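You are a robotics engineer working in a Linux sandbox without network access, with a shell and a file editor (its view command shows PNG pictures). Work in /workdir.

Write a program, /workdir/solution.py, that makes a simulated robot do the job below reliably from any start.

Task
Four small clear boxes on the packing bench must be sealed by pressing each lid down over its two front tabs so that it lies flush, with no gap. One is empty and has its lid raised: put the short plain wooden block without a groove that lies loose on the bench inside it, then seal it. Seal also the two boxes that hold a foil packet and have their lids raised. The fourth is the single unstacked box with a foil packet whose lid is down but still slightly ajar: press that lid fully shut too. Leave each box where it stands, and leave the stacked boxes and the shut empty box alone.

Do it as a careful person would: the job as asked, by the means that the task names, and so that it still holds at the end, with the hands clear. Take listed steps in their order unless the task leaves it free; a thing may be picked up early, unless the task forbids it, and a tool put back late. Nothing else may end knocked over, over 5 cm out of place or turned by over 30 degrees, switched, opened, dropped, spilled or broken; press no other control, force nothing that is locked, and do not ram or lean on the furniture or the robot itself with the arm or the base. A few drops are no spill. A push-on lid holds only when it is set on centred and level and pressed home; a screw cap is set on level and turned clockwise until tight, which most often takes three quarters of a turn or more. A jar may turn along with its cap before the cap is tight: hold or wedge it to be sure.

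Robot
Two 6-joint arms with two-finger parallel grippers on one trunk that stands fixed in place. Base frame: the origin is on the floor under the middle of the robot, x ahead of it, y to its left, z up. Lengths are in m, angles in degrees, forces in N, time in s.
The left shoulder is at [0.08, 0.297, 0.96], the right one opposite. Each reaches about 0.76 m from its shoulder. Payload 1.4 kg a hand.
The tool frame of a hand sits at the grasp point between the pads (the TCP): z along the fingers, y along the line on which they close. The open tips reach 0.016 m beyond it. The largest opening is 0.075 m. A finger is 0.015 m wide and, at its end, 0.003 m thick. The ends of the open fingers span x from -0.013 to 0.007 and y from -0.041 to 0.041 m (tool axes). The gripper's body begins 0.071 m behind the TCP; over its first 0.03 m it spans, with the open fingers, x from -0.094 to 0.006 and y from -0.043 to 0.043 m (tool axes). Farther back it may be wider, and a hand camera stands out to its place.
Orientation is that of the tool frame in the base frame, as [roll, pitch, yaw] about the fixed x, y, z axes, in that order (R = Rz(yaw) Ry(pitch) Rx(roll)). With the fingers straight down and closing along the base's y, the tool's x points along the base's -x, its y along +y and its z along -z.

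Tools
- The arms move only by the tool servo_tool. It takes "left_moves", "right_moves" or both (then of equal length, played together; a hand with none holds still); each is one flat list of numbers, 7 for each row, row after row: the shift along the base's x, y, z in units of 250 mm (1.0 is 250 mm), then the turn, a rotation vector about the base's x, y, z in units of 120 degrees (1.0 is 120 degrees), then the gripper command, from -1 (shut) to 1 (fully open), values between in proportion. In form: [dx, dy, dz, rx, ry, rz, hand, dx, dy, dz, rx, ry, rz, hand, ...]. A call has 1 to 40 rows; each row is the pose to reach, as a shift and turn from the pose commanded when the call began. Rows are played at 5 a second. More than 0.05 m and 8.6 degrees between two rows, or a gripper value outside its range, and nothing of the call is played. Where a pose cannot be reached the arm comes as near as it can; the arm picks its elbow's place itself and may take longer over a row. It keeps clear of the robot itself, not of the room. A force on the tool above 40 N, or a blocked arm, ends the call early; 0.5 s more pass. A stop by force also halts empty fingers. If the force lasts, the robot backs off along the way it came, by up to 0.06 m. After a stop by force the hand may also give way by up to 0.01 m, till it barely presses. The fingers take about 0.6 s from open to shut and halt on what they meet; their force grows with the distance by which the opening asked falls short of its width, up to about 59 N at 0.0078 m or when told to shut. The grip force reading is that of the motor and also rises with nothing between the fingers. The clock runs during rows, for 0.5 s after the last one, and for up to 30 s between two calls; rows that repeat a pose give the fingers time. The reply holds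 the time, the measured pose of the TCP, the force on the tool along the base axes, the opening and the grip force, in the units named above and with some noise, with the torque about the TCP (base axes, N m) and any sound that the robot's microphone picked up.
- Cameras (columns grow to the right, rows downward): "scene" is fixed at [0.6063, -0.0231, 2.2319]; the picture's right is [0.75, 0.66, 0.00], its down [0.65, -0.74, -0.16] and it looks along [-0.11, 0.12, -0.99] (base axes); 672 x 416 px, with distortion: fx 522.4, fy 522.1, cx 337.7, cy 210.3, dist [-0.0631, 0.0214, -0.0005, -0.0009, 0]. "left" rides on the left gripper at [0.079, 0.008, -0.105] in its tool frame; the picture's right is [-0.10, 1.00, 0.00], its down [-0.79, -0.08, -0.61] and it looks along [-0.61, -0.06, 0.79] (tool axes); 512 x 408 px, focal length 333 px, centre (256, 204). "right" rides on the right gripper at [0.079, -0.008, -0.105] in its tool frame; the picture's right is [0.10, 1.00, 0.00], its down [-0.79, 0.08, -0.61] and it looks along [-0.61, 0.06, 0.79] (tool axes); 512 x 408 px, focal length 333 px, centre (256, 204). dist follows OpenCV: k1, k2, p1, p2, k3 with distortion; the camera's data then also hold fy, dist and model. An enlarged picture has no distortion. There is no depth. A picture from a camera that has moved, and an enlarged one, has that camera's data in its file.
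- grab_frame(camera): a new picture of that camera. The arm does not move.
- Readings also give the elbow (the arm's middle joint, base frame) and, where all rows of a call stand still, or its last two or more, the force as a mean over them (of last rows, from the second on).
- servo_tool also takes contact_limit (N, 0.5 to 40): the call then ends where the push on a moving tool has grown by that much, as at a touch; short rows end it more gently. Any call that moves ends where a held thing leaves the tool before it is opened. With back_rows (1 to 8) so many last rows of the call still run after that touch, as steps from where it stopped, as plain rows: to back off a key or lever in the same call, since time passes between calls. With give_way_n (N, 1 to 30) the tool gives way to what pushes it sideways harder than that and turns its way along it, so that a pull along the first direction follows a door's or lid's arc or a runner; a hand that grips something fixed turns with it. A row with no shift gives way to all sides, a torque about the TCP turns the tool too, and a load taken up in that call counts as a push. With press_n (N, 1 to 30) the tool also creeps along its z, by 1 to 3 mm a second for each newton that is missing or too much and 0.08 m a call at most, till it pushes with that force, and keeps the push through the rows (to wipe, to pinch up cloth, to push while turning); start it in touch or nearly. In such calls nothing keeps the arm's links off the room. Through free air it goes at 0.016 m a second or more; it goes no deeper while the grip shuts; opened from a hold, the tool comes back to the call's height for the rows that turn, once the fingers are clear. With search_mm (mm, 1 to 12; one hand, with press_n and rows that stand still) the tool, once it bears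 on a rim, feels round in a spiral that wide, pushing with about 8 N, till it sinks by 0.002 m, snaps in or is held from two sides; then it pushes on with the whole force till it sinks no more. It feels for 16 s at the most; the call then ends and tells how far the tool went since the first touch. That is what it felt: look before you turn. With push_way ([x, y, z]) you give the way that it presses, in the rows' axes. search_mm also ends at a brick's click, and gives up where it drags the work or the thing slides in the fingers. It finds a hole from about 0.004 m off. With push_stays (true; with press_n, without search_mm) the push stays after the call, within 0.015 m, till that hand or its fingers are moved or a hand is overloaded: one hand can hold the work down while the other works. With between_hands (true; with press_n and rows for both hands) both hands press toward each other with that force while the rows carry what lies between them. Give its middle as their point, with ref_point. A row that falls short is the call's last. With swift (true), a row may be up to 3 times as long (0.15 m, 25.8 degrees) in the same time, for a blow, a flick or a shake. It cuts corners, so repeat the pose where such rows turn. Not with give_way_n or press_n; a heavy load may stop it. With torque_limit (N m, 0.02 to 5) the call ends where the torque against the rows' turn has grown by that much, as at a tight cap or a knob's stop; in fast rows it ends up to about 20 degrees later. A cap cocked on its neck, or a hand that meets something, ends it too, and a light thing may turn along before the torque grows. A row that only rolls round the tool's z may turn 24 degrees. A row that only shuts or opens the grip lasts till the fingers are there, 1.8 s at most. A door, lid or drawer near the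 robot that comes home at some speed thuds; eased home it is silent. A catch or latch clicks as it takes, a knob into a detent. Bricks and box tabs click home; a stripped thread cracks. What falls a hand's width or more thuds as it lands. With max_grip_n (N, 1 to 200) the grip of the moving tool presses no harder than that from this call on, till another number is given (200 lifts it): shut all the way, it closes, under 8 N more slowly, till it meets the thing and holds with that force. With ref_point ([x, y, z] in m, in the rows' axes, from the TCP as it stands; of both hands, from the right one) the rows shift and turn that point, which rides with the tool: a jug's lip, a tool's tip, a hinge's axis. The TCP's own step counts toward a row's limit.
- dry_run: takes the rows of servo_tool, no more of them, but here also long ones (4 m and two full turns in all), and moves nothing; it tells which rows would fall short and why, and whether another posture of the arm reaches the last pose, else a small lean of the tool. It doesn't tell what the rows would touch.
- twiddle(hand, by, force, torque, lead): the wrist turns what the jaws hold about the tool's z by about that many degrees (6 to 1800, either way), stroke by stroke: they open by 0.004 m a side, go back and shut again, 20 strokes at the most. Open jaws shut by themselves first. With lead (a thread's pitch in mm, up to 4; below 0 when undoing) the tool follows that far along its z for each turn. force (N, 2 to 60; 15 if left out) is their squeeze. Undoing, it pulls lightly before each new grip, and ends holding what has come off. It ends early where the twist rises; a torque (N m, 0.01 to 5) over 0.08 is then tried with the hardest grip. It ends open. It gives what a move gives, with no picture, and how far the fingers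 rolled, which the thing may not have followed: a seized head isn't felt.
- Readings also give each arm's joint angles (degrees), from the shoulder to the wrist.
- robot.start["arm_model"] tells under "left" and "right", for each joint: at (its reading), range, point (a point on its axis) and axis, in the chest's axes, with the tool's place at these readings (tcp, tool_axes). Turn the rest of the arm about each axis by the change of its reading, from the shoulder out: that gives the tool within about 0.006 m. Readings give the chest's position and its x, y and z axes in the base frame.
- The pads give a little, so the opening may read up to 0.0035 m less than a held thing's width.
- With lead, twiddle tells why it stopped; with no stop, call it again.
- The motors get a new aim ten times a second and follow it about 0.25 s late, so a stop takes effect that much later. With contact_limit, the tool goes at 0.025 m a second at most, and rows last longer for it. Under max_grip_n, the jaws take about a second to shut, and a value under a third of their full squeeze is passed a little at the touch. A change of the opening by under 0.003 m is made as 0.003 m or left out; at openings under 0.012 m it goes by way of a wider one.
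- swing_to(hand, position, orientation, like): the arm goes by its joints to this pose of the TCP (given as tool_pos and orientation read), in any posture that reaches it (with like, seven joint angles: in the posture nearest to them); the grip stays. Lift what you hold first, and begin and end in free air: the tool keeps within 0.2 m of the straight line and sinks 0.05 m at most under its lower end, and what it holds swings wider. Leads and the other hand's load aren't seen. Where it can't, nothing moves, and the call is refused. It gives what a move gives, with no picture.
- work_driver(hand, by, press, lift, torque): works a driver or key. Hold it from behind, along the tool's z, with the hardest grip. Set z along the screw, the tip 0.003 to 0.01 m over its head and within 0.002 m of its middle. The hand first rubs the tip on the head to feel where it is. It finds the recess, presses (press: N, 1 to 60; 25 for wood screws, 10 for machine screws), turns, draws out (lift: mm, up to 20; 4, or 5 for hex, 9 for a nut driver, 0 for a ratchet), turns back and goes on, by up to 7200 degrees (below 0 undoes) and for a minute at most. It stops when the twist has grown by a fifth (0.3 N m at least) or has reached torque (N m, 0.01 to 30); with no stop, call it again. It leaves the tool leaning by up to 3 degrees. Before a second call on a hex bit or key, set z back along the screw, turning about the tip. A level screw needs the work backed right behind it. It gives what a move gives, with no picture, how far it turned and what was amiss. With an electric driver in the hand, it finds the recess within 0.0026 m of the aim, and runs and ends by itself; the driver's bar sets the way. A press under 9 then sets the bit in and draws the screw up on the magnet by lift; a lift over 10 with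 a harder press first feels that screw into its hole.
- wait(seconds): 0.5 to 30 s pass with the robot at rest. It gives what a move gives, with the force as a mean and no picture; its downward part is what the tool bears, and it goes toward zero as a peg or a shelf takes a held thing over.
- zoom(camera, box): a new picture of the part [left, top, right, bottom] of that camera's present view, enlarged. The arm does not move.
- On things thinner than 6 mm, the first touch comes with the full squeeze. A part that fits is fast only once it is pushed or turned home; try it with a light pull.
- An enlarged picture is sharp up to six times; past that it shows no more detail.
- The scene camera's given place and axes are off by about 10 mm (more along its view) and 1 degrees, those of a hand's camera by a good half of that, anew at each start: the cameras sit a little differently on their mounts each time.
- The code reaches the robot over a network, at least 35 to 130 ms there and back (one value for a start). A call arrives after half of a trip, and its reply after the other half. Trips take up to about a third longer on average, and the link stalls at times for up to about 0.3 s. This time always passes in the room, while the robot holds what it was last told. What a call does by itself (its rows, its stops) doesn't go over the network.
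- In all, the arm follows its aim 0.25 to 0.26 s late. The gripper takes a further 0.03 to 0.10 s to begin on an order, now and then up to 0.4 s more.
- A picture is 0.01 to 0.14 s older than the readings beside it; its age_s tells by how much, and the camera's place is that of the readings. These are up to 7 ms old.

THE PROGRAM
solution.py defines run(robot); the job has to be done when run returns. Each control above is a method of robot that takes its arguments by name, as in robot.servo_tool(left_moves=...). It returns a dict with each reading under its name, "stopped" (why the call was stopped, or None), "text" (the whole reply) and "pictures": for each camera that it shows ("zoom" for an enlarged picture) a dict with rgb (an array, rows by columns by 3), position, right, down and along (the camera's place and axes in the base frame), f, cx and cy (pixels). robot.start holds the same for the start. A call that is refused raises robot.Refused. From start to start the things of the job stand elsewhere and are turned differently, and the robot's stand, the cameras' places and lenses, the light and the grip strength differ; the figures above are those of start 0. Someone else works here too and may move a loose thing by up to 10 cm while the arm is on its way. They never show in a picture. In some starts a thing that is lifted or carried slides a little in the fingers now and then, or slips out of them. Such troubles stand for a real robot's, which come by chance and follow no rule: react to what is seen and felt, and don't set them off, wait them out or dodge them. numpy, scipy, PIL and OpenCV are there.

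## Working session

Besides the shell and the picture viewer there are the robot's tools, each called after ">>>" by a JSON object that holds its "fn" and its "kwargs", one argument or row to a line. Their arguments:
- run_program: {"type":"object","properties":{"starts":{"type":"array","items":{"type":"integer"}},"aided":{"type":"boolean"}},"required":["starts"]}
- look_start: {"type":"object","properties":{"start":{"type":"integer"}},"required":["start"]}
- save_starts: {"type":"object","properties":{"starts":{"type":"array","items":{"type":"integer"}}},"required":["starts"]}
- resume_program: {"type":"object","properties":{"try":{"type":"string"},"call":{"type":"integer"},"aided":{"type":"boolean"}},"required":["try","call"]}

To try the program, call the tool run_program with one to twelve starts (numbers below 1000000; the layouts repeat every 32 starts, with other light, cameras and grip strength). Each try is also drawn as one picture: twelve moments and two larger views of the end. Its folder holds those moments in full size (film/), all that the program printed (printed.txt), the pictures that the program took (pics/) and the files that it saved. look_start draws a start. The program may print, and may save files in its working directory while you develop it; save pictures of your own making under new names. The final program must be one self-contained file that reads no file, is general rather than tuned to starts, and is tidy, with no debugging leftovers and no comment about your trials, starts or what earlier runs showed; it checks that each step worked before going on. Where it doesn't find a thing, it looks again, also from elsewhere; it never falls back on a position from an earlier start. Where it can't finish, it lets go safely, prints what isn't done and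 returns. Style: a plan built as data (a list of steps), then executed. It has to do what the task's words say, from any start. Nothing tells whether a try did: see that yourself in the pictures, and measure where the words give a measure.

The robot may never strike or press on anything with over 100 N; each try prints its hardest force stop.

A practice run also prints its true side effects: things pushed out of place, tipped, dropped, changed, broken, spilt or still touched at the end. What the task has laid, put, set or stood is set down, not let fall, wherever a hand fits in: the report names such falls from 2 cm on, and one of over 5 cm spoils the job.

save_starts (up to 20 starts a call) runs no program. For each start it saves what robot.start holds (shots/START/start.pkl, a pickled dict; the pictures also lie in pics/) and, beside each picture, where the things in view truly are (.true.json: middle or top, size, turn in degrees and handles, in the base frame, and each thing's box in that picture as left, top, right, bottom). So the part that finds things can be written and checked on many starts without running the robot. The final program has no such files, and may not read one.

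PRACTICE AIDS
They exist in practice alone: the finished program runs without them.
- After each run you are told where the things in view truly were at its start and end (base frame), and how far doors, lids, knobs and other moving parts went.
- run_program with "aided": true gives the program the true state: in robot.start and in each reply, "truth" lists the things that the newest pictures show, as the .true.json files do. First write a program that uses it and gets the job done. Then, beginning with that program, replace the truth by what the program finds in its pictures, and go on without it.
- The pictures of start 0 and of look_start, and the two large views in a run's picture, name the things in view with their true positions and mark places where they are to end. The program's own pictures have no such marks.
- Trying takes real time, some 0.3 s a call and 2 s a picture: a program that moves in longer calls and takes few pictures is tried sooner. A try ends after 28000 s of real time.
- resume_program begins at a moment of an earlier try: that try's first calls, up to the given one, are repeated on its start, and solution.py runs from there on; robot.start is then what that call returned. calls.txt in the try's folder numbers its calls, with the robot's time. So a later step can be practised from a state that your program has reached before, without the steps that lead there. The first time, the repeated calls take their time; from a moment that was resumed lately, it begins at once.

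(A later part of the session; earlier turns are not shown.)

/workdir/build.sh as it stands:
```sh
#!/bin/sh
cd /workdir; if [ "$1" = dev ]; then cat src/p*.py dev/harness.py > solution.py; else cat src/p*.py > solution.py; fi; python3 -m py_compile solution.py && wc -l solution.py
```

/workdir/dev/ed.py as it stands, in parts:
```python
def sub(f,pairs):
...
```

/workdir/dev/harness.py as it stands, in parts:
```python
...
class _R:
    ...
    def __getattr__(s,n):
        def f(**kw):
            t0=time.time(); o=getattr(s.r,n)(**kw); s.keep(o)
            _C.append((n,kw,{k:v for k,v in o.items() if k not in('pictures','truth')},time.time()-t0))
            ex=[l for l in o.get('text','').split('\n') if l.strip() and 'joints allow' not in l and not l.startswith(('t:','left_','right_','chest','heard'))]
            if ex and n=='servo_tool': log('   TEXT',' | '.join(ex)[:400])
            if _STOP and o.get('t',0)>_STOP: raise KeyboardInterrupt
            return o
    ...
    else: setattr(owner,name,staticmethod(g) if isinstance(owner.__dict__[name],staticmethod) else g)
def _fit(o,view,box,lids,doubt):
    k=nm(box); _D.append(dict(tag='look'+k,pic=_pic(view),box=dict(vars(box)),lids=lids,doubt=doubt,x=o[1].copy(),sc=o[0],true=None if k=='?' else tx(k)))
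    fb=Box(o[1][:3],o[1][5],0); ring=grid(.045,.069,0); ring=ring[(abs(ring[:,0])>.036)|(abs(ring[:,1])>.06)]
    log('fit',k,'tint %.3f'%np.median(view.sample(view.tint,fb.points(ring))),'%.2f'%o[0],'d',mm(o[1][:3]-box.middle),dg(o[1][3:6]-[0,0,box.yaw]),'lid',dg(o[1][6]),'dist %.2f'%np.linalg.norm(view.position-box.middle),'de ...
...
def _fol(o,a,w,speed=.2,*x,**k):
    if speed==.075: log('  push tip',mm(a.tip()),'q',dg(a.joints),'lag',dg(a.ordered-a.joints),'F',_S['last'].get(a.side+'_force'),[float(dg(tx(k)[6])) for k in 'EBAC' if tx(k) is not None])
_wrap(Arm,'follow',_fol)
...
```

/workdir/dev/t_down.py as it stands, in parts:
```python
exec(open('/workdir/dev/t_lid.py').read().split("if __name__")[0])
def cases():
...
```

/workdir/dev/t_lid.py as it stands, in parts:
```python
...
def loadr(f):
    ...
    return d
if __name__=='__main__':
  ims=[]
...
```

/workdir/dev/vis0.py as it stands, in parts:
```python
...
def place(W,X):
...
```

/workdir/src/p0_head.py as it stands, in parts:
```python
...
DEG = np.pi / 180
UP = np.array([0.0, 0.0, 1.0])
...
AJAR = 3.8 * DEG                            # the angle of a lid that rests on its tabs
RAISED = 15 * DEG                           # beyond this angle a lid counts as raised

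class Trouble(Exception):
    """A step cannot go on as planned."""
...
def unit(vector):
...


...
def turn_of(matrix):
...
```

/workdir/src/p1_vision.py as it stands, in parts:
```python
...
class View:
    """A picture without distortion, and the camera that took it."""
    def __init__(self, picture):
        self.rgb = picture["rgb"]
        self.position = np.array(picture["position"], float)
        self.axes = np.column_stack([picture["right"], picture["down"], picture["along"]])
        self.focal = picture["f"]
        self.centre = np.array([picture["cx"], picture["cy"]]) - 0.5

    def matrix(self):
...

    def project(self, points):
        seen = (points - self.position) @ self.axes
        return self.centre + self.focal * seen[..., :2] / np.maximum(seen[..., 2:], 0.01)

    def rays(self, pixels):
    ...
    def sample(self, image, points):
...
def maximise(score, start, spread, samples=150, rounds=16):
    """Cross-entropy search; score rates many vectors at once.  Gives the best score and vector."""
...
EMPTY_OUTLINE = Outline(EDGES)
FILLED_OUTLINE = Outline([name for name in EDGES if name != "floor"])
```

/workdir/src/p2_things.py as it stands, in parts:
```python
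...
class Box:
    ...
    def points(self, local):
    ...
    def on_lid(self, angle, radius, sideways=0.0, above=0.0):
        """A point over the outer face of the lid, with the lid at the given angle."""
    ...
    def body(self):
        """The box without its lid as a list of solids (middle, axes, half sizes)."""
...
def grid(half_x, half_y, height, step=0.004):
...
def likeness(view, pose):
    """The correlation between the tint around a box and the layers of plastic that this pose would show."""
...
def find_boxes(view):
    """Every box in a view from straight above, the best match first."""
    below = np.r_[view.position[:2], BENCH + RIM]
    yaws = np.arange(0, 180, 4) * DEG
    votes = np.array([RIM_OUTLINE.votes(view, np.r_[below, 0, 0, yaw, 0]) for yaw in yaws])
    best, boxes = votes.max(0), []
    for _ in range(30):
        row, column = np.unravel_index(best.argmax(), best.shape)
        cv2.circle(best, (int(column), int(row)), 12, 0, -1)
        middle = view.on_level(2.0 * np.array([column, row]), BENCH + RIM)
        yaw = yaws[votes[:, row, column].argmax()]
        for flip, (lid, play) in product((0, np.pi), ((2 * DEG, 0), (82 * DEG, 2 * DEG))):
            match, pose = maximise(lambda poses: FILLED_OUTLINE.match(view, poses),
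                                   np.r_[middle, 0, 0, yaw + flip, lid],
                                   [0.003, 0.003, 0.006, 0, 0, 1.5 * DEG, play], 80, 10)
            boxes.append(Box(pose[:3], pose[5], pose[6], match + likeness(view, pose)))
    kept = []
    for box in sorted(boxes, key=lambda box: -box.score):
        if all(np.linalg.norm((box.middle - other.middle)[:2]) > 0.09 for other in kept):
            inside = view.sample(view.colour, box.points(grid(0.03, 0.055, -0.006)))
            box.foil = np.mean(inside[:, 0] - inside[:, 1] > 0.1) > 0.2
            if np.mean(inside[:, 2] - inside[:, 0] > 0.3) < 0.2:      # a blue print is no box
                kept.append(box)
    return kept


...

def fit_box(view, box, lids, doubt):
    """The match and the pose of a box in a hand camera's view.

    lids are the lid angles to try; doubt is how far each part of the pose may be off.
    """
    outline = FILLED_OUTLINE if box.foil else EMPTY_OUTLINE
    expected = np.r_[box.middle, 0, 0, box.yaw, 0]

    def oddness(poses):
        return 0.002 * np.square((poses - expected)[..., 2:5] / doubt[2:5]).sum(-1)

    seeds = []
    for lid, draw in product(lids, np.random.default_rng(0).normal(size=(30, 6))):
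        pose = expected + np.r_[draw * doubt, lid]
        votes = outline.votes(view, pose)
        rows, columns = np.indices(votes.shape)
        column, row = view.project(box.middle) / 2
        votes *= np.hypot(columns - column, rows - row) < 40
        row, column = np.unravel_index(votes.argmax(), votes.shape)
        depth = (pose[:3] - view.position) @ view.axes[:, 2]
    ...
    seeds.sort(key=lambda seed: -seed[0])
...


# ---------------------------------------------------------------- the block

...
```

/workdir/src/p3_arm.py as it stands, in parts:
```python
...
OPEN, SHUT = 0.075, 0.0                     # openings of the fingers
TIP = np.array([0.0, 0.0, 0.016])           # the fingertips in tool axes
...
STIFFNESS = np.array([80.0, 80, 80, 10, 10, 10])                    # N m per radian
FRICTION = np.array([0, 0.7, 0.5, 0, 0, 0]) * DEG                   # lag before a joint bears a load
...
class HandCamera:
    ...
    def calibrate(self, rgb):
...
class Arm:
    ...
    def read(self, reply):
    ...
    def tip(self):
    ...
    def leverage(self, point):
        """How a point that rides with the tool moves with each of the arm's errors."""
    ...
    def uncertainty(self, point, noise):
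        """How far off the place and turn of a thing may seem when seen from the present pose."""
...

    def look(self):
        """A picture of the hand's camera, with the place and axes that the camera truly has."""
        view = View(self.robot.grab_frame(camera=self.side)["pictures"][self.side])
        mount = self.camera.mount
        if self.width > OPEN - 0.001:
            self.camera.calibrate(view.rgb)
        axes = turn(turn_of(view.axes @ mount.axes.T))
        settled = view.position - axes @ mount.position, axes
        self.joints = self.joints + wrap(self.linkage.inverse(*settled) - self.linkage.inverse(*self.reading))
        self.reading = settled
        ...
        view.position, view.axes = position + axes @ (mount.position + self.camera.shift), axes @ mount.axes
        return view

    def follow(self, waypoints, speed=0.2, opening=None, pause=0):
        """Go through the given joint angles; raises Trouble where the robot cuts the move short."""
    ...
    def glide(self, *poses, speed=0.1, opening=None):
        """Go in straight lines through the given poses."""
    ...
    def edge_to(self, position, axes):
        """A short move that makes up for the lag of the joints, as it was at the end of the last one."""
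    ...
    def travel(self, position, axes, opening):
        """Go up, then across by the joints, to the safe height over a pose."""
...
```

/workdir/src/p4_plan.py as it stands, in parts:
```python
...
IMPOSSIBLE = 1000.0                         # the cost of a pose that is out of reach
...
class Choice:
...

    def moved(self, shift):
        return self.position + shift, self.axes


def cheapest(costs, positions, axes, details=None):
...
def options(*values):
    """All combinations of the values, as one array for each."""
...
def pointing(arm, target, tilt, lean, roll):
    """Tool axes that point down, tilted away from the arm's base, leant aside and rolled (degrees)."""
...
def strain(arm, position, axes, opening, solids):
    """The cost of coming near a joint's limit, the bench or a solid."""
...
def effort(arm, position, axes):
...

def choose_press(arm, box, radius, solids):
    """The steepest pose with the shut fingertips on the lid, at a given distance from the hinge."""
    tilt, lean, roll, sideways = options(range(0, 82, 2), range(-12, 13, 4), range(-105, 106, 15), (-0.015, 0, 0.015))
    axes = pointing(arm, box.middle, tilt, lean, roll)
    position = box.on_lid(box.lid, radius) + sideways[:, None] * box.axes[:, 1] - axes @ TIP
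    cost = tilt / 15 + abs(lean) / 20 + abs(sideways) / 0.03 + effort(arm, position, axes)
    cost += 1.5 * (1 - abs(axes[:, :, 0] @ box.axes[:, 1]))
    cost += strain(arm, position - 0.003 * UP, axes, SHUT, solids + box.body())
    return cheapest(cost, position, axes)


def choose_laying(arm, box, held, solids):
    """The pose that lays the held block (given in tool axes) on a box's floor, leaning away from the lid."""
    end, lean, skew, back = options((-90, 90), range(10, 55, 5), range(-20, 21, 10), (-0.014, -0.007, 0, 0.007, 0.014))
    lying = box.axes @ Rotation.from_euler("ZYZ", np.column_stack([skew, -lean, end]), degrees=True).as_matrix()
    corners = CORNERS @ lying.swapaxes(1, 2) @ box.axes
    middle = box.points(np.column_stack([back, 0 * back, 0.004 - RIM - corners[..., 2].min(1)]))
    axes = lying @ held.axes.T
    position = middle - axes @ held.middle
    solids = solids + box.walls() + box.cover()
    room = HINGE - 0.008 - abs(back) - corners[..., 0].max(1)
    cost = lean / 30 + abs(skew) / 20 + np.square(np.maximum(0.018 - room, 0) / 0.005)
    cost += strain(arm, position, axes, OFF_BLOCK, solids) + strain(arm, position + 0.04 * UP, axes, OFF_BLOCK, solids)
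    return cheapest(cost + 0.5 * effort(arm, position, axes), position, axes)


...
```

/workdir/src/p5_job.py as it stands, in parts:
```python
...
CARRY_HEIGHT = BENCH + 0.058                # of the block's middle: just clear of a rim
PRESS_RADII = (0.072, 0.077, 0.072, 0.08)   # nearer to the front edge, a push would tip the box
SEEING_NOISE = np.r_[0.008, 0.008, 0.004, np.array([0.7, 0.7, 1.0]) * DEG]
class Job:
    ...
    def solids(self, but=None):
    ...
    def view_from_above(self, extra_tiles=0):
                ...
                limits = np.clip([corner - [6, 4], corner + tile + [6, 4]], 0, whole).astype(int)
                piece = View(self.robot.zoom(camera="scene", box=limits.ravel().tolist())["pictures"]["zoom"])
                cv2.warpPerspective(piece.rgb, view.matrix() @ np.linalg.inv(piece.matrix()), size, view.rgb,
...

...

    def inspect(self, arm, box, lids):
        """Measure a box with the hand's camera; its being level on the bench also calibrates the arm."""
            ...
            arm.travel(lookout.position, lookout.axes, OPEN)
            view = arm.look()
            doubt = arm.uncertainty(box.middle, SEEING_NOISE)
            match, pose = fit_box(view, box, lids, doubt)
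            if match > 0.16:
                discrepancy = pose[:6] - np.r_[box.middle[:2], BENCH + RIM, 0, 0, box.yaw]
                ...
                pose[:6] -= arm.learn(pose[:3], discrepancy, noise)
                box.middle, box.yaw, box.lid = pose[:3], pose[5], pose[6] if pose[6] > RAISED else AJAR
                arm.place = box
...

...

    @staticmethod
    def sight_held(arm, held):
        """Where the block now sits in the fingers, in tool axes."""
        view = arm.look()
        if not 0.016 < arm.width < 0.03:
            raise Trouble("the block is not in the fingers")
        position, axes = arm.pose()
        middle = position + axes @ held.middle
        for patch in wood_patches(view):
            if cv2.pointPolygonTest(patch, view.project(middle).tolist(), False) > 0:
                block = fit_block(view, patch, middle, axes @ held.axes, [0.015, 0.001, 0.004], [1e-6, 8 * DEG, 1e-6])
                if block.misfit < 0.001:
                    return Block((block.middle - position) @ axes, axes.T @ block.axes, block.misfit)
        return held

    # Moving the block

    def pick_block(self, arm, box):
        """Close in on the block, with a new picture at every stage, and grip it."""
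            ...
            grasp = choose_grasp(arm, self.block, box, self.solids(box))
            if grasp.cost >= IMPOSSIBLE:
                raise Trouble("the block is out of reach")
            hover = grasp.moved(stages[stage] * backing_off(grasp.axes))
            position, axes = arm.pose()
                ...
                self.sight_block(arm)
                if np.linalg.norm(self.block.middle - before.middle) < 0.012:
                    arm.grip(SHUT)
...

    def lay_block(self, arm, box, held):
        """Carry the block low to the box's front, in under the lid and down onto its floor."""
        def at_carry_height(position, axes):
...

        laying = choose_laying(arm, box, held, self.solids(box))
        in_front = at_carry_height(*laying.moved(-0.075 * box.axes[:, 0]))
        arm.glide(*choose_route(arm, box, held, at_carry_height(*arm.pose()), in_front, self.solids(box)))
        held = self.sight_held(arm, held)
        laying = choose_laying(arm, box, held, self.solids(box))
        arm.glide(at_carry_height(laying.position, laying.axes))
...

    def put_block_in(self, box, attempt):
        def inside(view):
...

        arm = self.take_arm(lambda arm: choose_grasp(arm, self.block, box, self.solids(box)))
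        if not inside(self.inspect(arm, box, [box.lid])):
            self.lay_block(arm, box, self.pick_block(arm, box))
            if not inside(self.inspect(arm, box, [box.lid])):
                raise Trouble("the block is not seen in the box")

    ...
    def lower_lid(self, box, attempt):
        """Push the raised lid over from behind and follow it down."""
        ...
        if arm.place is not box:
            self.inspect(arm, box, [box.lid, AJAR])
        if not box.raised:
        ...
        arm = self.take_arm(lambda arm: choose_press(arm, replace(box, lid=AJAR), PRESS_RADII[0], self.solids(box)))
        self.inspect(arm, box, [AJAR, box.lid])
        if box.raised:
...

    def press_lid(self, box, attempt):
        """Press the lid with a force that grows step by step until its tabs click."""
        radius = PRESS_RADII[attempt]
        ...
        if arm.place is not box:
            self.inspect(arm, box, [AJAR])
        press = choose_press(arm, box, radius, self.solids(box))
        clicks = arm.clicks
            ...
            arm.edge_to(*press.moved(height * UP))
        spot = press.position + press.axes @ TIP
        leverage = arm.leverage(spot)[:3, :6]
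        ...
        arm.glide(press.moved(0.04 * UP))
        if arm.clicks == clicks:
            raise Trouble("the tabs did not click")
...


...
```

View /workdir/pics/m0.png

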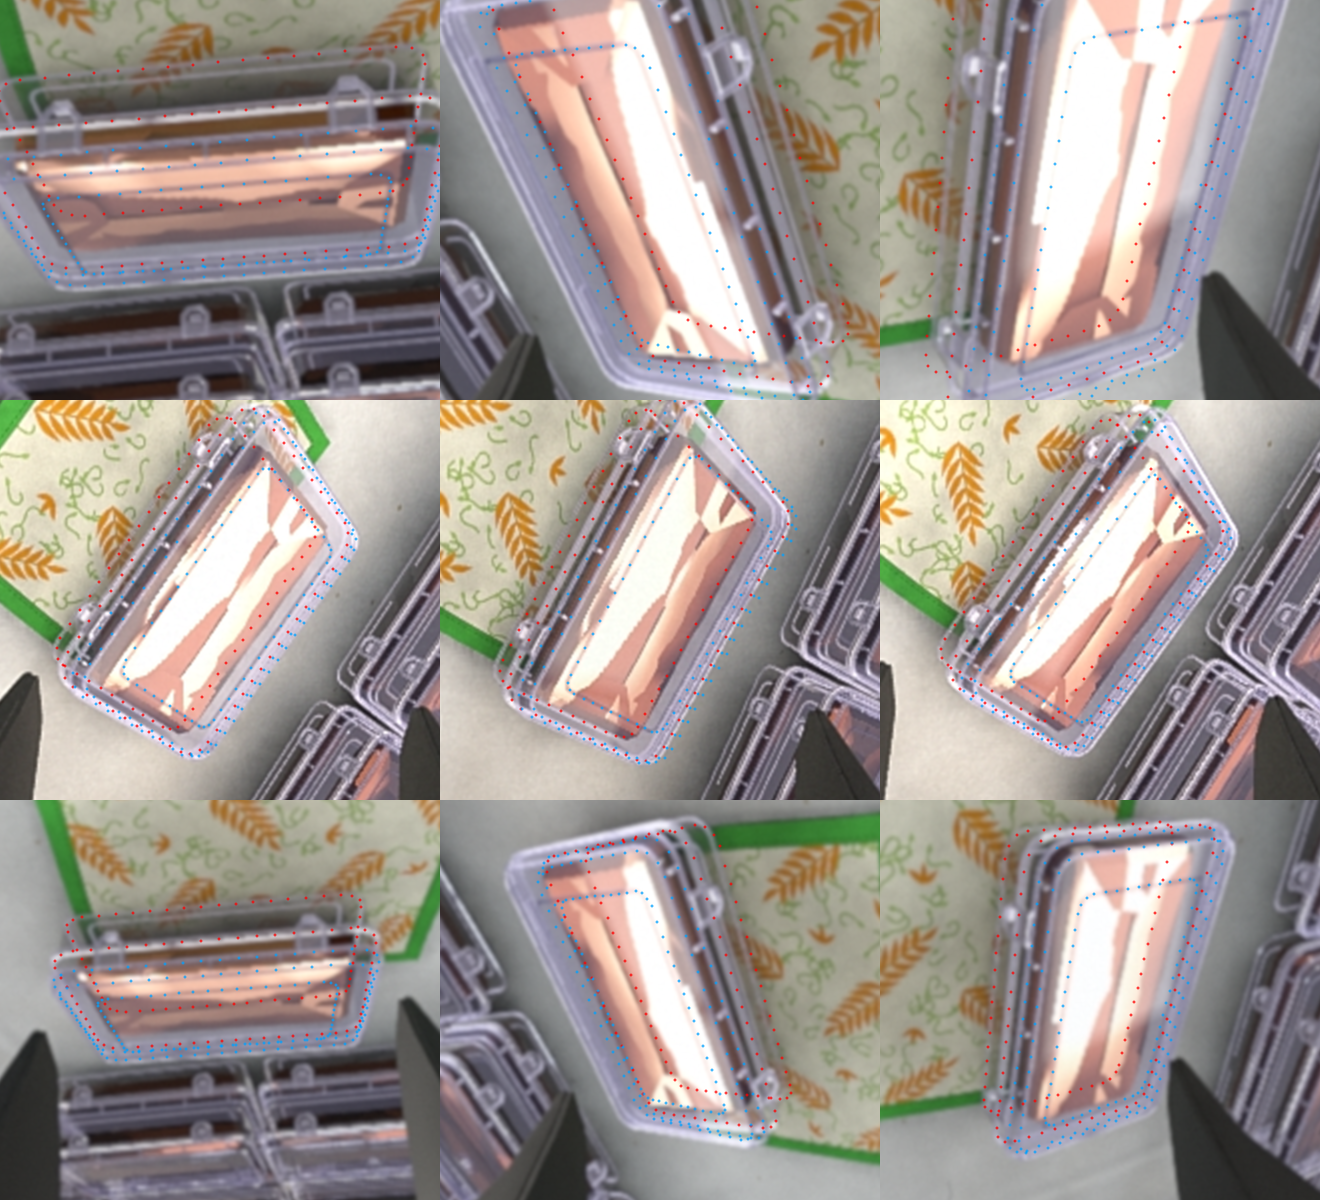

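```bash
cd /workdir && python3 - <<'E'
exec(open('dev/ed.py').read())
sub('src/p1_vision.py',[
("    def project(self, points):",'''    def paste(self, piece):
        """Draw in another picture that was taken from the same place."""
        cv2.warpPerspective(piece.rgb, self.matrix() @ np.linalg.inv(piece.matrix()), self.rgb.shape[1::-1],
                            self.rgb, cv2.INTER_LINEAR, cv2.BORDER_TRANSPARENT)

    def project(self, points):'''),
('self.rgb = picture["rgb"]','self.rgb = np.array(picture["rgb"], np.uint8, order="C")'),
])
sub('src/p2_things.py',[
(("def fit_box(","# ---------------------------------------------------------------- the block"),'''def covered(view, box):
    """Whether the lid's tint lies over the strip just inside the box's rim."""
    strip = grid(0.045, 0.069, 0)
    strip = strip[(abs(strip[:, 0]) > 0.036) | (abs(strip[:, 1]) > 0.06)]
    return np.median(view.sample(view.tint, box.points(strip))) > 0.022


def fit_box(view, box, doubt):
    """The match and the pose of a box in a hand camera's view; doubt is how far the pose may be off."""
    outline = FILLED_OUTLINE if box.foil else EMPTY_OUTLINE
    expected = np.r_[box.middle, 0, 0, box.yaw, box.lid]
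    spread = np.r_[0.003, 0.003, 0.004, doubt[3:5] * 0.7, 1.2 * DEG, 1.5 * DEG * box.raised]

    def oddness(poses):
        return 0.002 * np.square((poses - expected)[..., 2:5] / doubt[2:5]).sum(-1)

    def best_of(seeds):
        fits = [maximise(lambda poses: outline.match(view, poses) - oddness(poses), seed, spread, 150, 20)
                for seed in seeds]
        return max(fits, key=lambda fit: fit[0] + 0.3 * likeness(view, fit[1]))

    guesses = []
    for draw in np.random.default_rng(0).normal(size=(40, 6)):
        pose = expected + np.r_[draw * doubt, 0]
        votes = outline.votes(view, pose)
        rows, columns = np.indices(votes.shape)
        column, row = view.project(box.middle) / 2
        votes *= np.hypot(columns - column, rows - row) < 40
        row, column = np.unravel_index(votes.argmax(), votes.shape)
        depth = (pose[:3] - view.position) @ view.axes[:, 2]
        pose[:3] = view.position + depth * view.rays(2.0 * np.array([column, row]))
        guesses.append((votes.max() - oddness(pose), pose))
    pose = best_of(pose for _, pose in sorted(guesses, key=lambda guess: -guess[0])[:5])[1]
    if box.raised:
        swings = np.outer(np.arange(-25, 70) * DEG, np.eye(7)[6])
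        pose = pose + swings[np.argmax(outline.match(view, pose + swings) - 0.02 * abs(swings[:, 6]))]
    along_sight = np.r_[unit(pose[:3] - view.position), 0, 0, 0, 0]
    return best_of(pose + step * along_sight for step in (-0.03, -0.015, 0, 0.015, 0.03))


'''),
])
sub('src/p3_arm.py',[
('''    def look(self):
        """A picture of the hand's camera, with the place and axes that the camera truly has."""
''','''    def look(self, sharp=False):
        """A picture of the hand's camera, with the place and axes that the camera truly has."""
'''),
("""            self.camera.calibrate(view.rgb)
""","""            self.camera.calibrate(view.rgb)
        if sharp:
            view.paste(View(self.robot.zoom(camera=self.side, box=OVER_FINGERS)["pictures"]["zoom"]))
"""),
("DECK = ","OVER_FINGERS = [106, 0, 406, 239]           # the part of a hand camera's picture that is enlarged\nDECK = "),
])
sub('src/p4_plan.py',[
("""        return self.position + shift, self.axes
""","""        if self.cost >= IMPOSSIBLE:
            raise Trouble("it is out of reach")
        return self.position + shift, self.axes
"""),
("def moved(self, shift):","def pose(self, shift=0.0):"),
(("def choose_press(","def choose_laying"),'''def choose_press(arm, box, radius, solids):
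    """A steep pose with the shut fingertips on the lid, at about the given distance from the hinge.

    The fingertips are kept near the arm's own plane, so that the push does not work the box sideways.
    """
    tilt, lean, roll, sideways, nearer = options(range(0, 84, 2), range(-15, 16, 3), range(-105, 106, 15),
                                                 (-0.02, 0, 0.02), (0, 0.006))
    axes = pointing(arm, box.middle, tilt, lean, roll)
    spot = box.on_lid(box.lid, radius) + np.column_stack([-nearer, sideways]) @ box.axes[:, :2].T
    position = spot - axes @ TIP
    knuckle = position - axes @ arm.linkage.hand
    off_plane = np.cross(unit((knuckle - arm.linkage.base) * [1, 1, 0]), spot - knuckle)[:, 2]
    cost = tilt / 15 + abs(lean) / 20 + abs(sideways) / 0.04 + nearer / 0.004 + effort(arm, position, axes)
    cost += 1.5 * (1 - abs(axes[:, :, 0] @ box.axes[:, 1])) + abs(off_plane) * tilt
    cost += strain(arm, position - 0.003 * UP, axes, SHUT, [])
    few = np.argsort(cost)[:2000]
    cost = cost[few] + strain(arm, position[few] - 0.003 * UP, axes[few], SHUT, solids + box.body())
    return cheapest(cost, position[few], axes[few])


'''),
("""def choose_laying(arm, box, held, solids):
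    \"\"\"The pose that lays the held block (given in tool axes) on a box's floor, leaning away from the lid.\"\"\"
""","""def choose_laying(arm, box, held, solids, most_turn=np.pi):
    \"\"\"The pose that lays the held block (given in tool axes) on a box's floor, leaning away from the lid.\"\"\"
"""),
("""    return cheapest(cost + 0.5 * effort""","""    cost += IMPOSSIBLE * (np.linalg.norm(turn_of(axes @ arm.pose()[1].T), axis=1) > most_turn)
    return cheapest(cost + 0.5 * effort"""),
])
s=open('src/p5_job.py').read().replace(".moved(",".pose(")
for n in('lookout','sweep','press'): s=s.replace(f"arm.travel({n}.position, {n}.axes,",f"arm.travel(*{n}.pose(),")
open('src/p5_job.py','w').write(s)
sub('src/p5_job.py',[
(("                piece = View(self.robot.zoom","        return view"),'''                view.paste(View(self.robot.zoom(camera="scene", box=limits.ravel().tolist())["pictures"]["zoom"]))
'''),
("def inspect(self, arm, box, lids):","def inspect(self, arm, box):"),
("""            view = arm.look()
            doubt = arm.uncertainty(box.middle, SEEING_NOISE)
            match, pose = fit_box(view, box, lids, doubt)
""","""            view = arm.look(sharp=True)
            doubt = arm.uncertainty(box.middle, SEEING_NOISE)
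            match, pose = fit_box(view, box, doubt)
            if covered(view, Box(pose[:3], *pose[5:])) == box.raised:
                match, pose = fit_box(view, replace(box, lid=AJAR if box.raised else UPRIGHT), doubt)
"""),
("pose[:3], pose[5], pose[6] if pose[6] > RAISED else AJAR","pose[:3], pose[5], pose[6]"),
("""            if grasp.cost >= IMPOSSIBLE:
                raise Trouble("the block is out of reach")
""",""),
("if np.linalg.norm(self.block.middle - before.middle) < 0.012:","if np.linalg.norm((self.block.middle - before.middle)[:2]) < 0.012:"),
("""        laying = choose_laying(arm, box, held, self.solids(box))
        arm.glide(at_carry_height(laying.position, laying.axes))
        held = self.sight_held(arm, held)
        laying = choose_laying(arm, box, held, self.solids(box))
""","""        laying = choose_laying(arm, box, held, self.solids(box), 45 * DEG)
        arm.glide(at_carry_height(*laying.pose()))
        held = self.sight_held(arm, held)
        laying = choose_laying(arm, box, held, self.solids(box), 45 * DEG)
"""),
("""        if not inside(self.inspect(arm, box, [box.lid])):
            self.lay_block(arm, box, self.pick_block(arm, box))
            if not inside(self.inspect(arm, box, [box.lid])):""","""        if not inside(self.inspect(arm, box)):
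            self.lay_block(arm, box, self.pick_block(arm, box))
            if not inside(self.inspect(arm, box)):"""),
("self.inspect(arm, box, [box.lid, AJAR])","self.inspect(arm, box)"),
("self.inspect(arm, box, [AJAR, box.lid])","self.inspect(arm, box)"),
("self.inspect(arm, box, [AJAR])\n","self.inspect(arm, box)\n        if box.raised:\n            self.lower_lid(box, attempt)\n"),
(("        spot = press.position + press.axes @ TIP","        if arm.clicks == clicks:"),'''        arm.edge_to(*press.pose(-0.003 * UP))
        self.bear_down(arm, clicks, WRIST_LAG * (1.35 if attempt else 1.0))
        position, axes = arm.pose()
        arm.glide((position + 0.04 * UP, axes))
'''),
("    def press_lid(self, box, attempt):\n        \"\"\"Press the lid with a force that grows step by step until its tabs click.\"\"\"",
'''    @staticmethod
    def bear_down(arm, clicks, wrist_lag):
        """Wind up the joints' springs for a push straight down, harder and harder till something clicks."""
        touch = arm.tip()
        give = -arm.leverage(touch)[2, :6] / STIFFNESS      # radians for each newton
        rest = arm.joints + FRICTION * np.sign(give)
        try:
            for force in np.unique(np.minimum(PRESS_FORCES, wrist_lag / abs(give).max())):
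                if arm.clicks == clicks and np.linalg.norm((arm.tip() - touch)[:2]) < 0.012:
                    arm.follow([rest + force * give], 0.235)
            arm.follow([rest], 0.235)
        except Trouble as trouble:
            print(trouble)

    def press_lid(self, box, attempt):
        """Set the shut fingertips on the lid and press till its tabs click."""'''),
("PRESS_RADII = (0.072, 0.077, 0.072, 0.08) ","PRESS_FORCES = (11, 15, 19, 23, 27, 32)     # N\nWRIST_LAG = 22.5 * DEG                      # with a wrist much farther behind, the robot ends the push\nPRESS_RADII = (0.074, 0.079, 0.074, 0.08) "),
])
sub('src/p0_head.py',[("RAISED = 15","UPRIGHT = 82 * DEG                          # the usual angle of a raised lid\nRAISED = 15")])
sub('src/p2_things.py',[("(82 * DEG, 2 * DEG)","(UPRIGHT, 2 * DEG)")])
sub('dev/harness.py',[("def _fit(o,view,box,lids,doubt):","def _fit(o,view,box,doubt):"),("lids=lids,",""),("if speed==.075:","if speed==.235:"),("'chest','heard'","'chest','heard','stops so','stopped in'")])
E
./build.sh dev
cat > dev/t_fit2.py <<'E'
exec(open('/workdir/dev/t_lid.py').read().split("if __name__")[0])
import time
for f in sys.argv[1:]:
    d=loadr(f); last=None
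    for e in d['D']:
        if not e['tag'].startswith('look') or e['true'] is None: continue
        key=(e['tag'][-1],round(e['true'][6]/DEG))
        if key==last: continue
        last=key; v=View(e['pic']); b=Box(**{k:x for k,x in e['box'].items() if k in('middle','yaw','lid','foil')})
        b.lid=UPRIGHT if key[0]!='C' else AJAR; t=time.time()
        m,x=fit_box(v,b,e['doubt'])
        if covered(v,Box(x[:3],*x[5:]))==b.raised: m,x=fit_box(v,replace(b,lid=AJAR if b.raised else UPRIGHT),e['doubt'])
        print(key,'%.2f lid %.0f z%.0f;'%(m,x[6]/DEG,1000*(x[2]-.787)),end=' ')
    print('%.1fs'%(time.time()-t))
E
python3 dev/t_fit2.py data/r012_22.pkl data/r014_{22,25,9}.pkl data/r015_3.pkl; python3 dev/t_wood.py $(ls runs/014_start3/pics/*right.png | sed -n '5p;8p') >/dev/null
```

```text
1244 solution.py
('E', 85) 0.31 lid 84 z0; ('E', 143) 0.30 lid 142 z0; ('B', 80) 0.25 lid 78 z3; ('B', 4) 0.21 lid 4 z3; ('A', 80) 0.32 lid 79 z1; ('A', 4) 0.31 lid 4 z-0; ('C', 4) 0.27 lid 4 z11; 1.2s
('E', 85) 0.30 lid 84 z0; ('E', 127) 0.31 lid 125 z0; ('B', 80) 0.25 lid 79 z2; ('B', 4) 0.24 lid 4 z1; ('A', 80) 0.32 lid 80 z0; ('A', 4) 0.31 lid 4 z-0; ('C', 4) 0.26 lid 4 z9; 1.2s
('E', 85) 0.41 lid 85 z6; ('E', 4) 0.28 lid 4 z0; ('B', 76) 0.33 lid 75 z4; ('B', 4) 0.24 lid 4 z4; ('A', 80) 0.30 lid 80 z3; ('A', 4) 0.25 lid 4 z-2; ('C', 4) 0.21 lid 4 z11; 1.2s
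('E', 85) 0.37 lid 84 z-2; ('E', 4) 0.26 lid 4 z0; ('B', 80) 0.38 lid 79 z3; ('B', 4) 0.33 lid 4 z1; ('A', 80) 0.31 lid 79 z4; ('A', 4) 0.33 lid 4 z3; ('C', 4) 0.23 lid 4 z9; 1.2s
('C', 4) 0.26 lid 4 z-1; 1.2s
```

View /workdir/pics/m0.png

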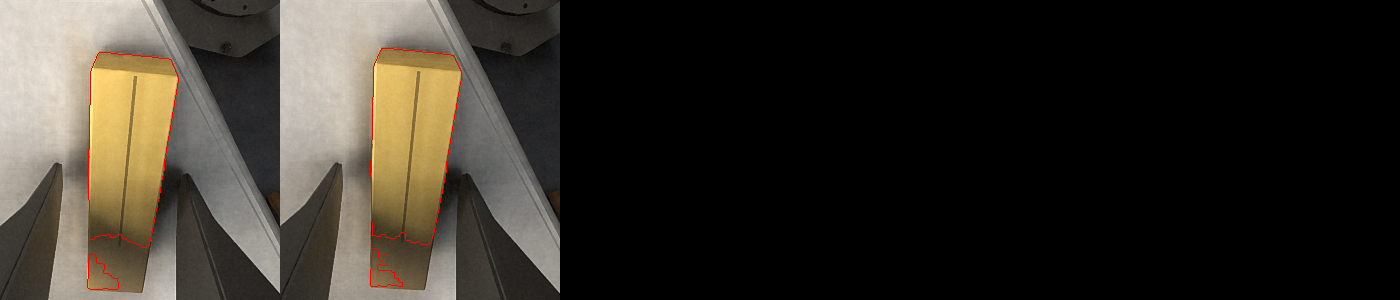

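```bash
cd /workdir && ls && cat build.sh && wc -l src/*.py dev/harness.py && cat src/p0_head.py src/p1_vision.py
```

```text
__pycache__
build.sh
data
dev
pics
runs
shots
solution.py
src
start0
tab.py
tab2.py
#!/bin/sh
cd /workdir; if [ "$1" = dev ]; then cat src/p*.py dev/harness.py > solution.py; else cat src/p*.py > solution.py; fi; python3 -m py_compile solution.py && wc -l solution.py
   64 src/p0_head.py
  173 src/p1_vision.py
  198 src/p2_things.py
  293 src/p3_arm.py
  154 src/p4_plan.py
  290 src/p5_job.py
   72 dev/harness.py
 1244 total
"""Put the loose block into the empty clear box, then seal the four boxes.

The overhead camera finds the things, a hand camera measures each one again just before it is
touched, and every step of the plan is checked by sight, by the grip's width or by the click of
the tabs.  Lengths are in metres and angles in radians.
"""
from dataclasses import dataclass, replace
from functools import cached_property
from itertools import product

import cv2
import numpy as np
from scipy.spatial.transform import Rotation

DEG = np.pi / 180
UP = np.array([0.0, 0.0, 1.0])

BENCH = 0.76                                # nominal height of the bench top
BLOCK = np.array([0.095, 0.025, 0.022])     # length, width and height of the block
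HINGE = 0.052                               # from a box's middle back to its hinge
HALF_WIDTH = 0.0755                         # half of a box's length along the hinge
RIM = 0.027                                 # height of rim and hinge over the box's foot
LID_TOP = 0.008                             # height of a shut lid's face over the hinge
AJAR = 3.8 * DEG                            # the angle of a lid that rests on its tabs
UPRIGHT = 82 * DEG                          # the usual angle of a raised lid
RAISED = 15 * DEG                           # beyond this angle a lid counts as raised


class Trouble(Exception):
    """A step cannot go on as planned."""


# ---------------------------------------------------------------- geometry

def unit(vector):
    vector = np.asarray(vector, float)
    return vector / np.linalg.norm(vector, axis=-1, keepdims=True)


def heading(angle):
    return np.array([np.cos(angle), np.sin(angle), 0.0])


def bearing(vector):
    return np.arctan2(vector[1], vector[0])


def wrap(angle, period=2 * np.pi):
    return (angle + period / 2) % period - period / 2


def turn(rotation_vector):
    return Rotation.from_rotvec(rotation_vector).as_matrix()


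def turn_of(matrix):
    return Rotation.from_matrix(matrix).as_rotvec()


def apart(pose, other):
    """The distance and the angle between two poses, each a position and a matrix of axes."""
    return np.linalg.norm([pose[0] - other[0], turn_of(pose[1] @ other[1].T)], axis=1)


# ---------------------------------------------------------------- pictures

DIRECTIONS = 12                             # line directions that are told apart in a picture


class View:
    """A picture without distortion, and the camera that took it."""

    def __init__(self, picture):
        self.rgb = np.array(picture["rgb"], np.uint8, order="C")
        self.position = np.array(picture["position"], float)
        self.axes = np.column_stack([picture["right"], picture["down"], picture["along"]])
        self.focal = picture["f"]
        self.centre = np.array([picture["cx"], picture["cy"]]) - 0.5

    def matrix(self):
        lens = np.array([[self.focal, 0, self.centre[0]], [0, self.focal, self.centre[1]], UP])
        return lens @ np.linalg.inv(self.axes)

    def paste(self, piece):
        """Draw in another picture that was taken from the same place."""
        cv2.warpPerspective(piece.rgb, self.matrix() @ np.linalg.inv(piece.matrix()), self.rgb.shape[1::-1],
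                            self.rgb, cv2.INTER_LINEAR, cv2.BORDER_TRANSPARENT)

    def project(self, points):
        seen = (points - self.position) @ self.axes
        return self.centre + self.focal * seen[..., :2] / np.maximum(seen[..., 2:], 0.01)

    def rays(self, pixels):
        return (pixels - self.centre) / self.focal @ self.axes[:, :2].T + self.axes[:, 2]

    def on_level(self, pixels, height):
        rays = self.rays(pixels)
        return self.position + rays * (height - self.position[2]) / np.minimum(rays[..., 2:], -0.01)

    @cached_property
    def colour(self):
        """Logarithmic colour, balanced so that the grey bench is zero."""
        logs = np.log(cv2.GaussianBlur(self.rgb.astype(np.float32), (0, 0), 0.6) + 20)
        light = logs.mean(2)
        grey = (light >= np.median(light)) & (np.ptp(logs, axis=2) < 0.2)
        return logs - np.median(logs[grey | ~grey.any()], axis=0)

    @cached_property
    def tint(self):
        """How much of the plastic's faint lavender each pixel shows."""
        tint = self.colour @ np.float32([0.3, -1.0, 0.7])
        return np.clip(tint, -0.02, 0.3) * np.clip((self.colour.mean(2) + 0.9) / 0.3, 0, 1)

    @cached_property
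    def lines(self):
        """For each direction, a map from 0 to 1 of thin lavender lines: the edges of the boxes."""
        rows, columns = np.mgrid[-9:10, -9:10].astype(np.float32)
        maps = []
        for angle in np.arange(DIRECTIONS) * np.pi / DIRECTIONS:
            along = columns * np.cos(angle) + rows * np.sin(angle)
            across = rows * np.cos(angle) - columns * np.sin(angle)
            kernels = [np.exp(-along ** 2 / 18 - (across - side) ** 2) for side in (0, 3, -3)]
            middle, *sides = (cv2.filter2D(self.tint, -1, k / k.sum()) for k in kernels)
            steps = middle - np.array(sides)
            ridge = np.maximum(steps.min(0) + 0.15 * np.minimum(steps.max(0), 0.08) - 0.002, 0)
            maps.append(ridge / (ridge + 0.015) * np.clip(middle / 0.02, 0, 1))
        return np.array(maps, np.float32)

    @cached_property
    def coarse_lines(self):
        return np.array([cv2.pyrDown(each) for each in self.lines])

    def strokes(self, points, tangents):
        """The pixels and the direction numbers of short pieces of line."""
        pixels = self.project(points)
        way = self.project(points + 0.002 * tangents) - pixels
        return pixels, np.round(np.arctan2(way[..., 1], way[..., 0]) * DIRECTIONS / np.pi) % DIRECTIONS

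    def support(self, points, tangents):
        """How well the picture shows each piece of line of each of several outlines."""
        pixels, direction = self.strokes(points, tangents)
        height, width = self.rgb.shape[:2]
        column, row = np.moveaxis(pixels, -1, 0).astype(np.float32)
        row = np.where((row >= 0) & (row < height - 1), row + np.float32(direction * height), -9)
        return cv2.remap(self.lines.reshape(-1, width), column, row, cv2.INTER_LINEAR)

    def votes(self, points, tangents, anchor):
        """The support of one outline with its anchor at every second pixel of the picture."""
        pixels, direction = self.strokes(points, tangents)
        offsets = np.round((pixels - self.project(anchor)) / 2).astype(int)
        total = np.zeros_like(self.coarse_lines[0])
        height, width = total.shape
        for (du, dv), k in zip(offsets, direction.astype(int)):
            if abs(du) < width and abs(dv) < height:
                source = self.coarse_lines[k, max(dv, 0):height + dv, max(du, 0):width + du]
                total[max(-dv, 0):height - dv, max(-du, 0):width - du] += source
        return total / len(points)

    def sample(self, image, points):
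        pixels = np.float32(self.project(points))
        values = cv2.remap(np.float32(image), pixels.reshape(-1, *pixels.shape[-2:]), None, cv2.INTER_LINEAR)
        return values.reshape(points.shape[:-1] + image.shape[2:])


def maximise(score, start, spread, samples=150, rounds=16):
    """Cross-entropy search; score rates many vectors at once.  Gives the best score and vector."""
    random = np.random.default_rng(0)
    mean, cover = start, np.diag(np.square(spread))
    best = score(start[None])[0], start
    for _ in range(rounds):
        tried = random.multivariate_normal(mean, cover, samples, method="eigh")
        scores = score(tried)
        elite = np.argsort(-scores)[:samples // 10]
        if scores[elite[0]] > best[0]:
            best = scores[elite[0]], tried[elite[0]]
        steps = tried[elite] - mean
        mean, cover = tried[elite].mean(0), 0.3 * cover + 0.7 * steps.T @ steps / len(elite)
    return best


# ---------------------------------------------------------------- the boxes

# The edges of a box as rounded rectangles: half depth, half width, corner radius, height over the hinge.
EDGES = {
    "rim": (0.0508, 0.0755, 0.0125, -0.0022),
    "foot": (0.0462, 0.0714, 0.0102, -0.0244),
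    "floor": (0.0362, 0.0615, 0.0072, -0.0266),
    "lid rim": (0.0505, 0.0758, 0.0135, 0.0007),
    "lid top": (0.0480, 0.0727, 0.0117, 0.0065),
    "lid panel": (0.0343, 0.0573, 0.0068, 0.0075),
}


class Outline:
    """Points and tangents along some of a box's edges.

    A pose is the middle of the rim (3), the box's tilt about x and y, the bearing of its hinge
    side and the lid's angle.
    """

    def __init__(self, names):
        points, tangents, on_lid = [], [], []
        for name, side in product(names, range(4)):
            depth, width, radius, height = EDGES[name]
            out, half, count = (width, depth, 10) if side % 2 else (depth, width, 16)
            pieces = [(y, 0.0) for y in np.linspace(radius - half, half - radius, count)]
            pieces += [(half - radius, 30 * DEG), (half - radius, 60 * DEG)]
            quarter = turn(UP * side * 90 * DEG)
            for y, angle in pieces:
                points.append(quarter @ ([out - radius, y, height] + radius * heading(angle)))
                tangents.append(quarter @ heading(angle + 90 * DEG))
                on_lid.append(name.startswith("lid"))
        self.points = np.array(points) - [HINGE, 0, 0]
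        self.tangents, self.on_lid = np.array(tangents), np.array(on_lid)

    def at(self, poses):
        body = turn(poses[:, 3:6] * [1, 1, 0]) @ turn(poses[:, 3:6] * UP)
        lid = body @ turn(poses[:, 6:] * [0, 1, 0])
        points, tangents = (
            np.concatenate([each[~self.on_lid] @ body.swapaxes(1, 2),
                            each[self.on_lid] @ lid.swapaxes(1, 2)], axis=1)
            for each in (self.points, self.tangents))
        return points + (poses[:, :3] + HINGE * body[:, :, 0])[:, None], tangents

    def match(self, view, poses):
        return view.support(*self.at(poses)).mean(1)

    def votes(self, view, pose):
        points, tangents = self.at(pose[None])
        return view.votes(points[0], tangents[0], pose[:3])


RIM_OUTLINE = Outline(["rim"])
EMPTY_OUTLINE = Outline(EDGES)
FILLED_OUTLINE = Outline([name for name in EDGES if name != "floor"])
```

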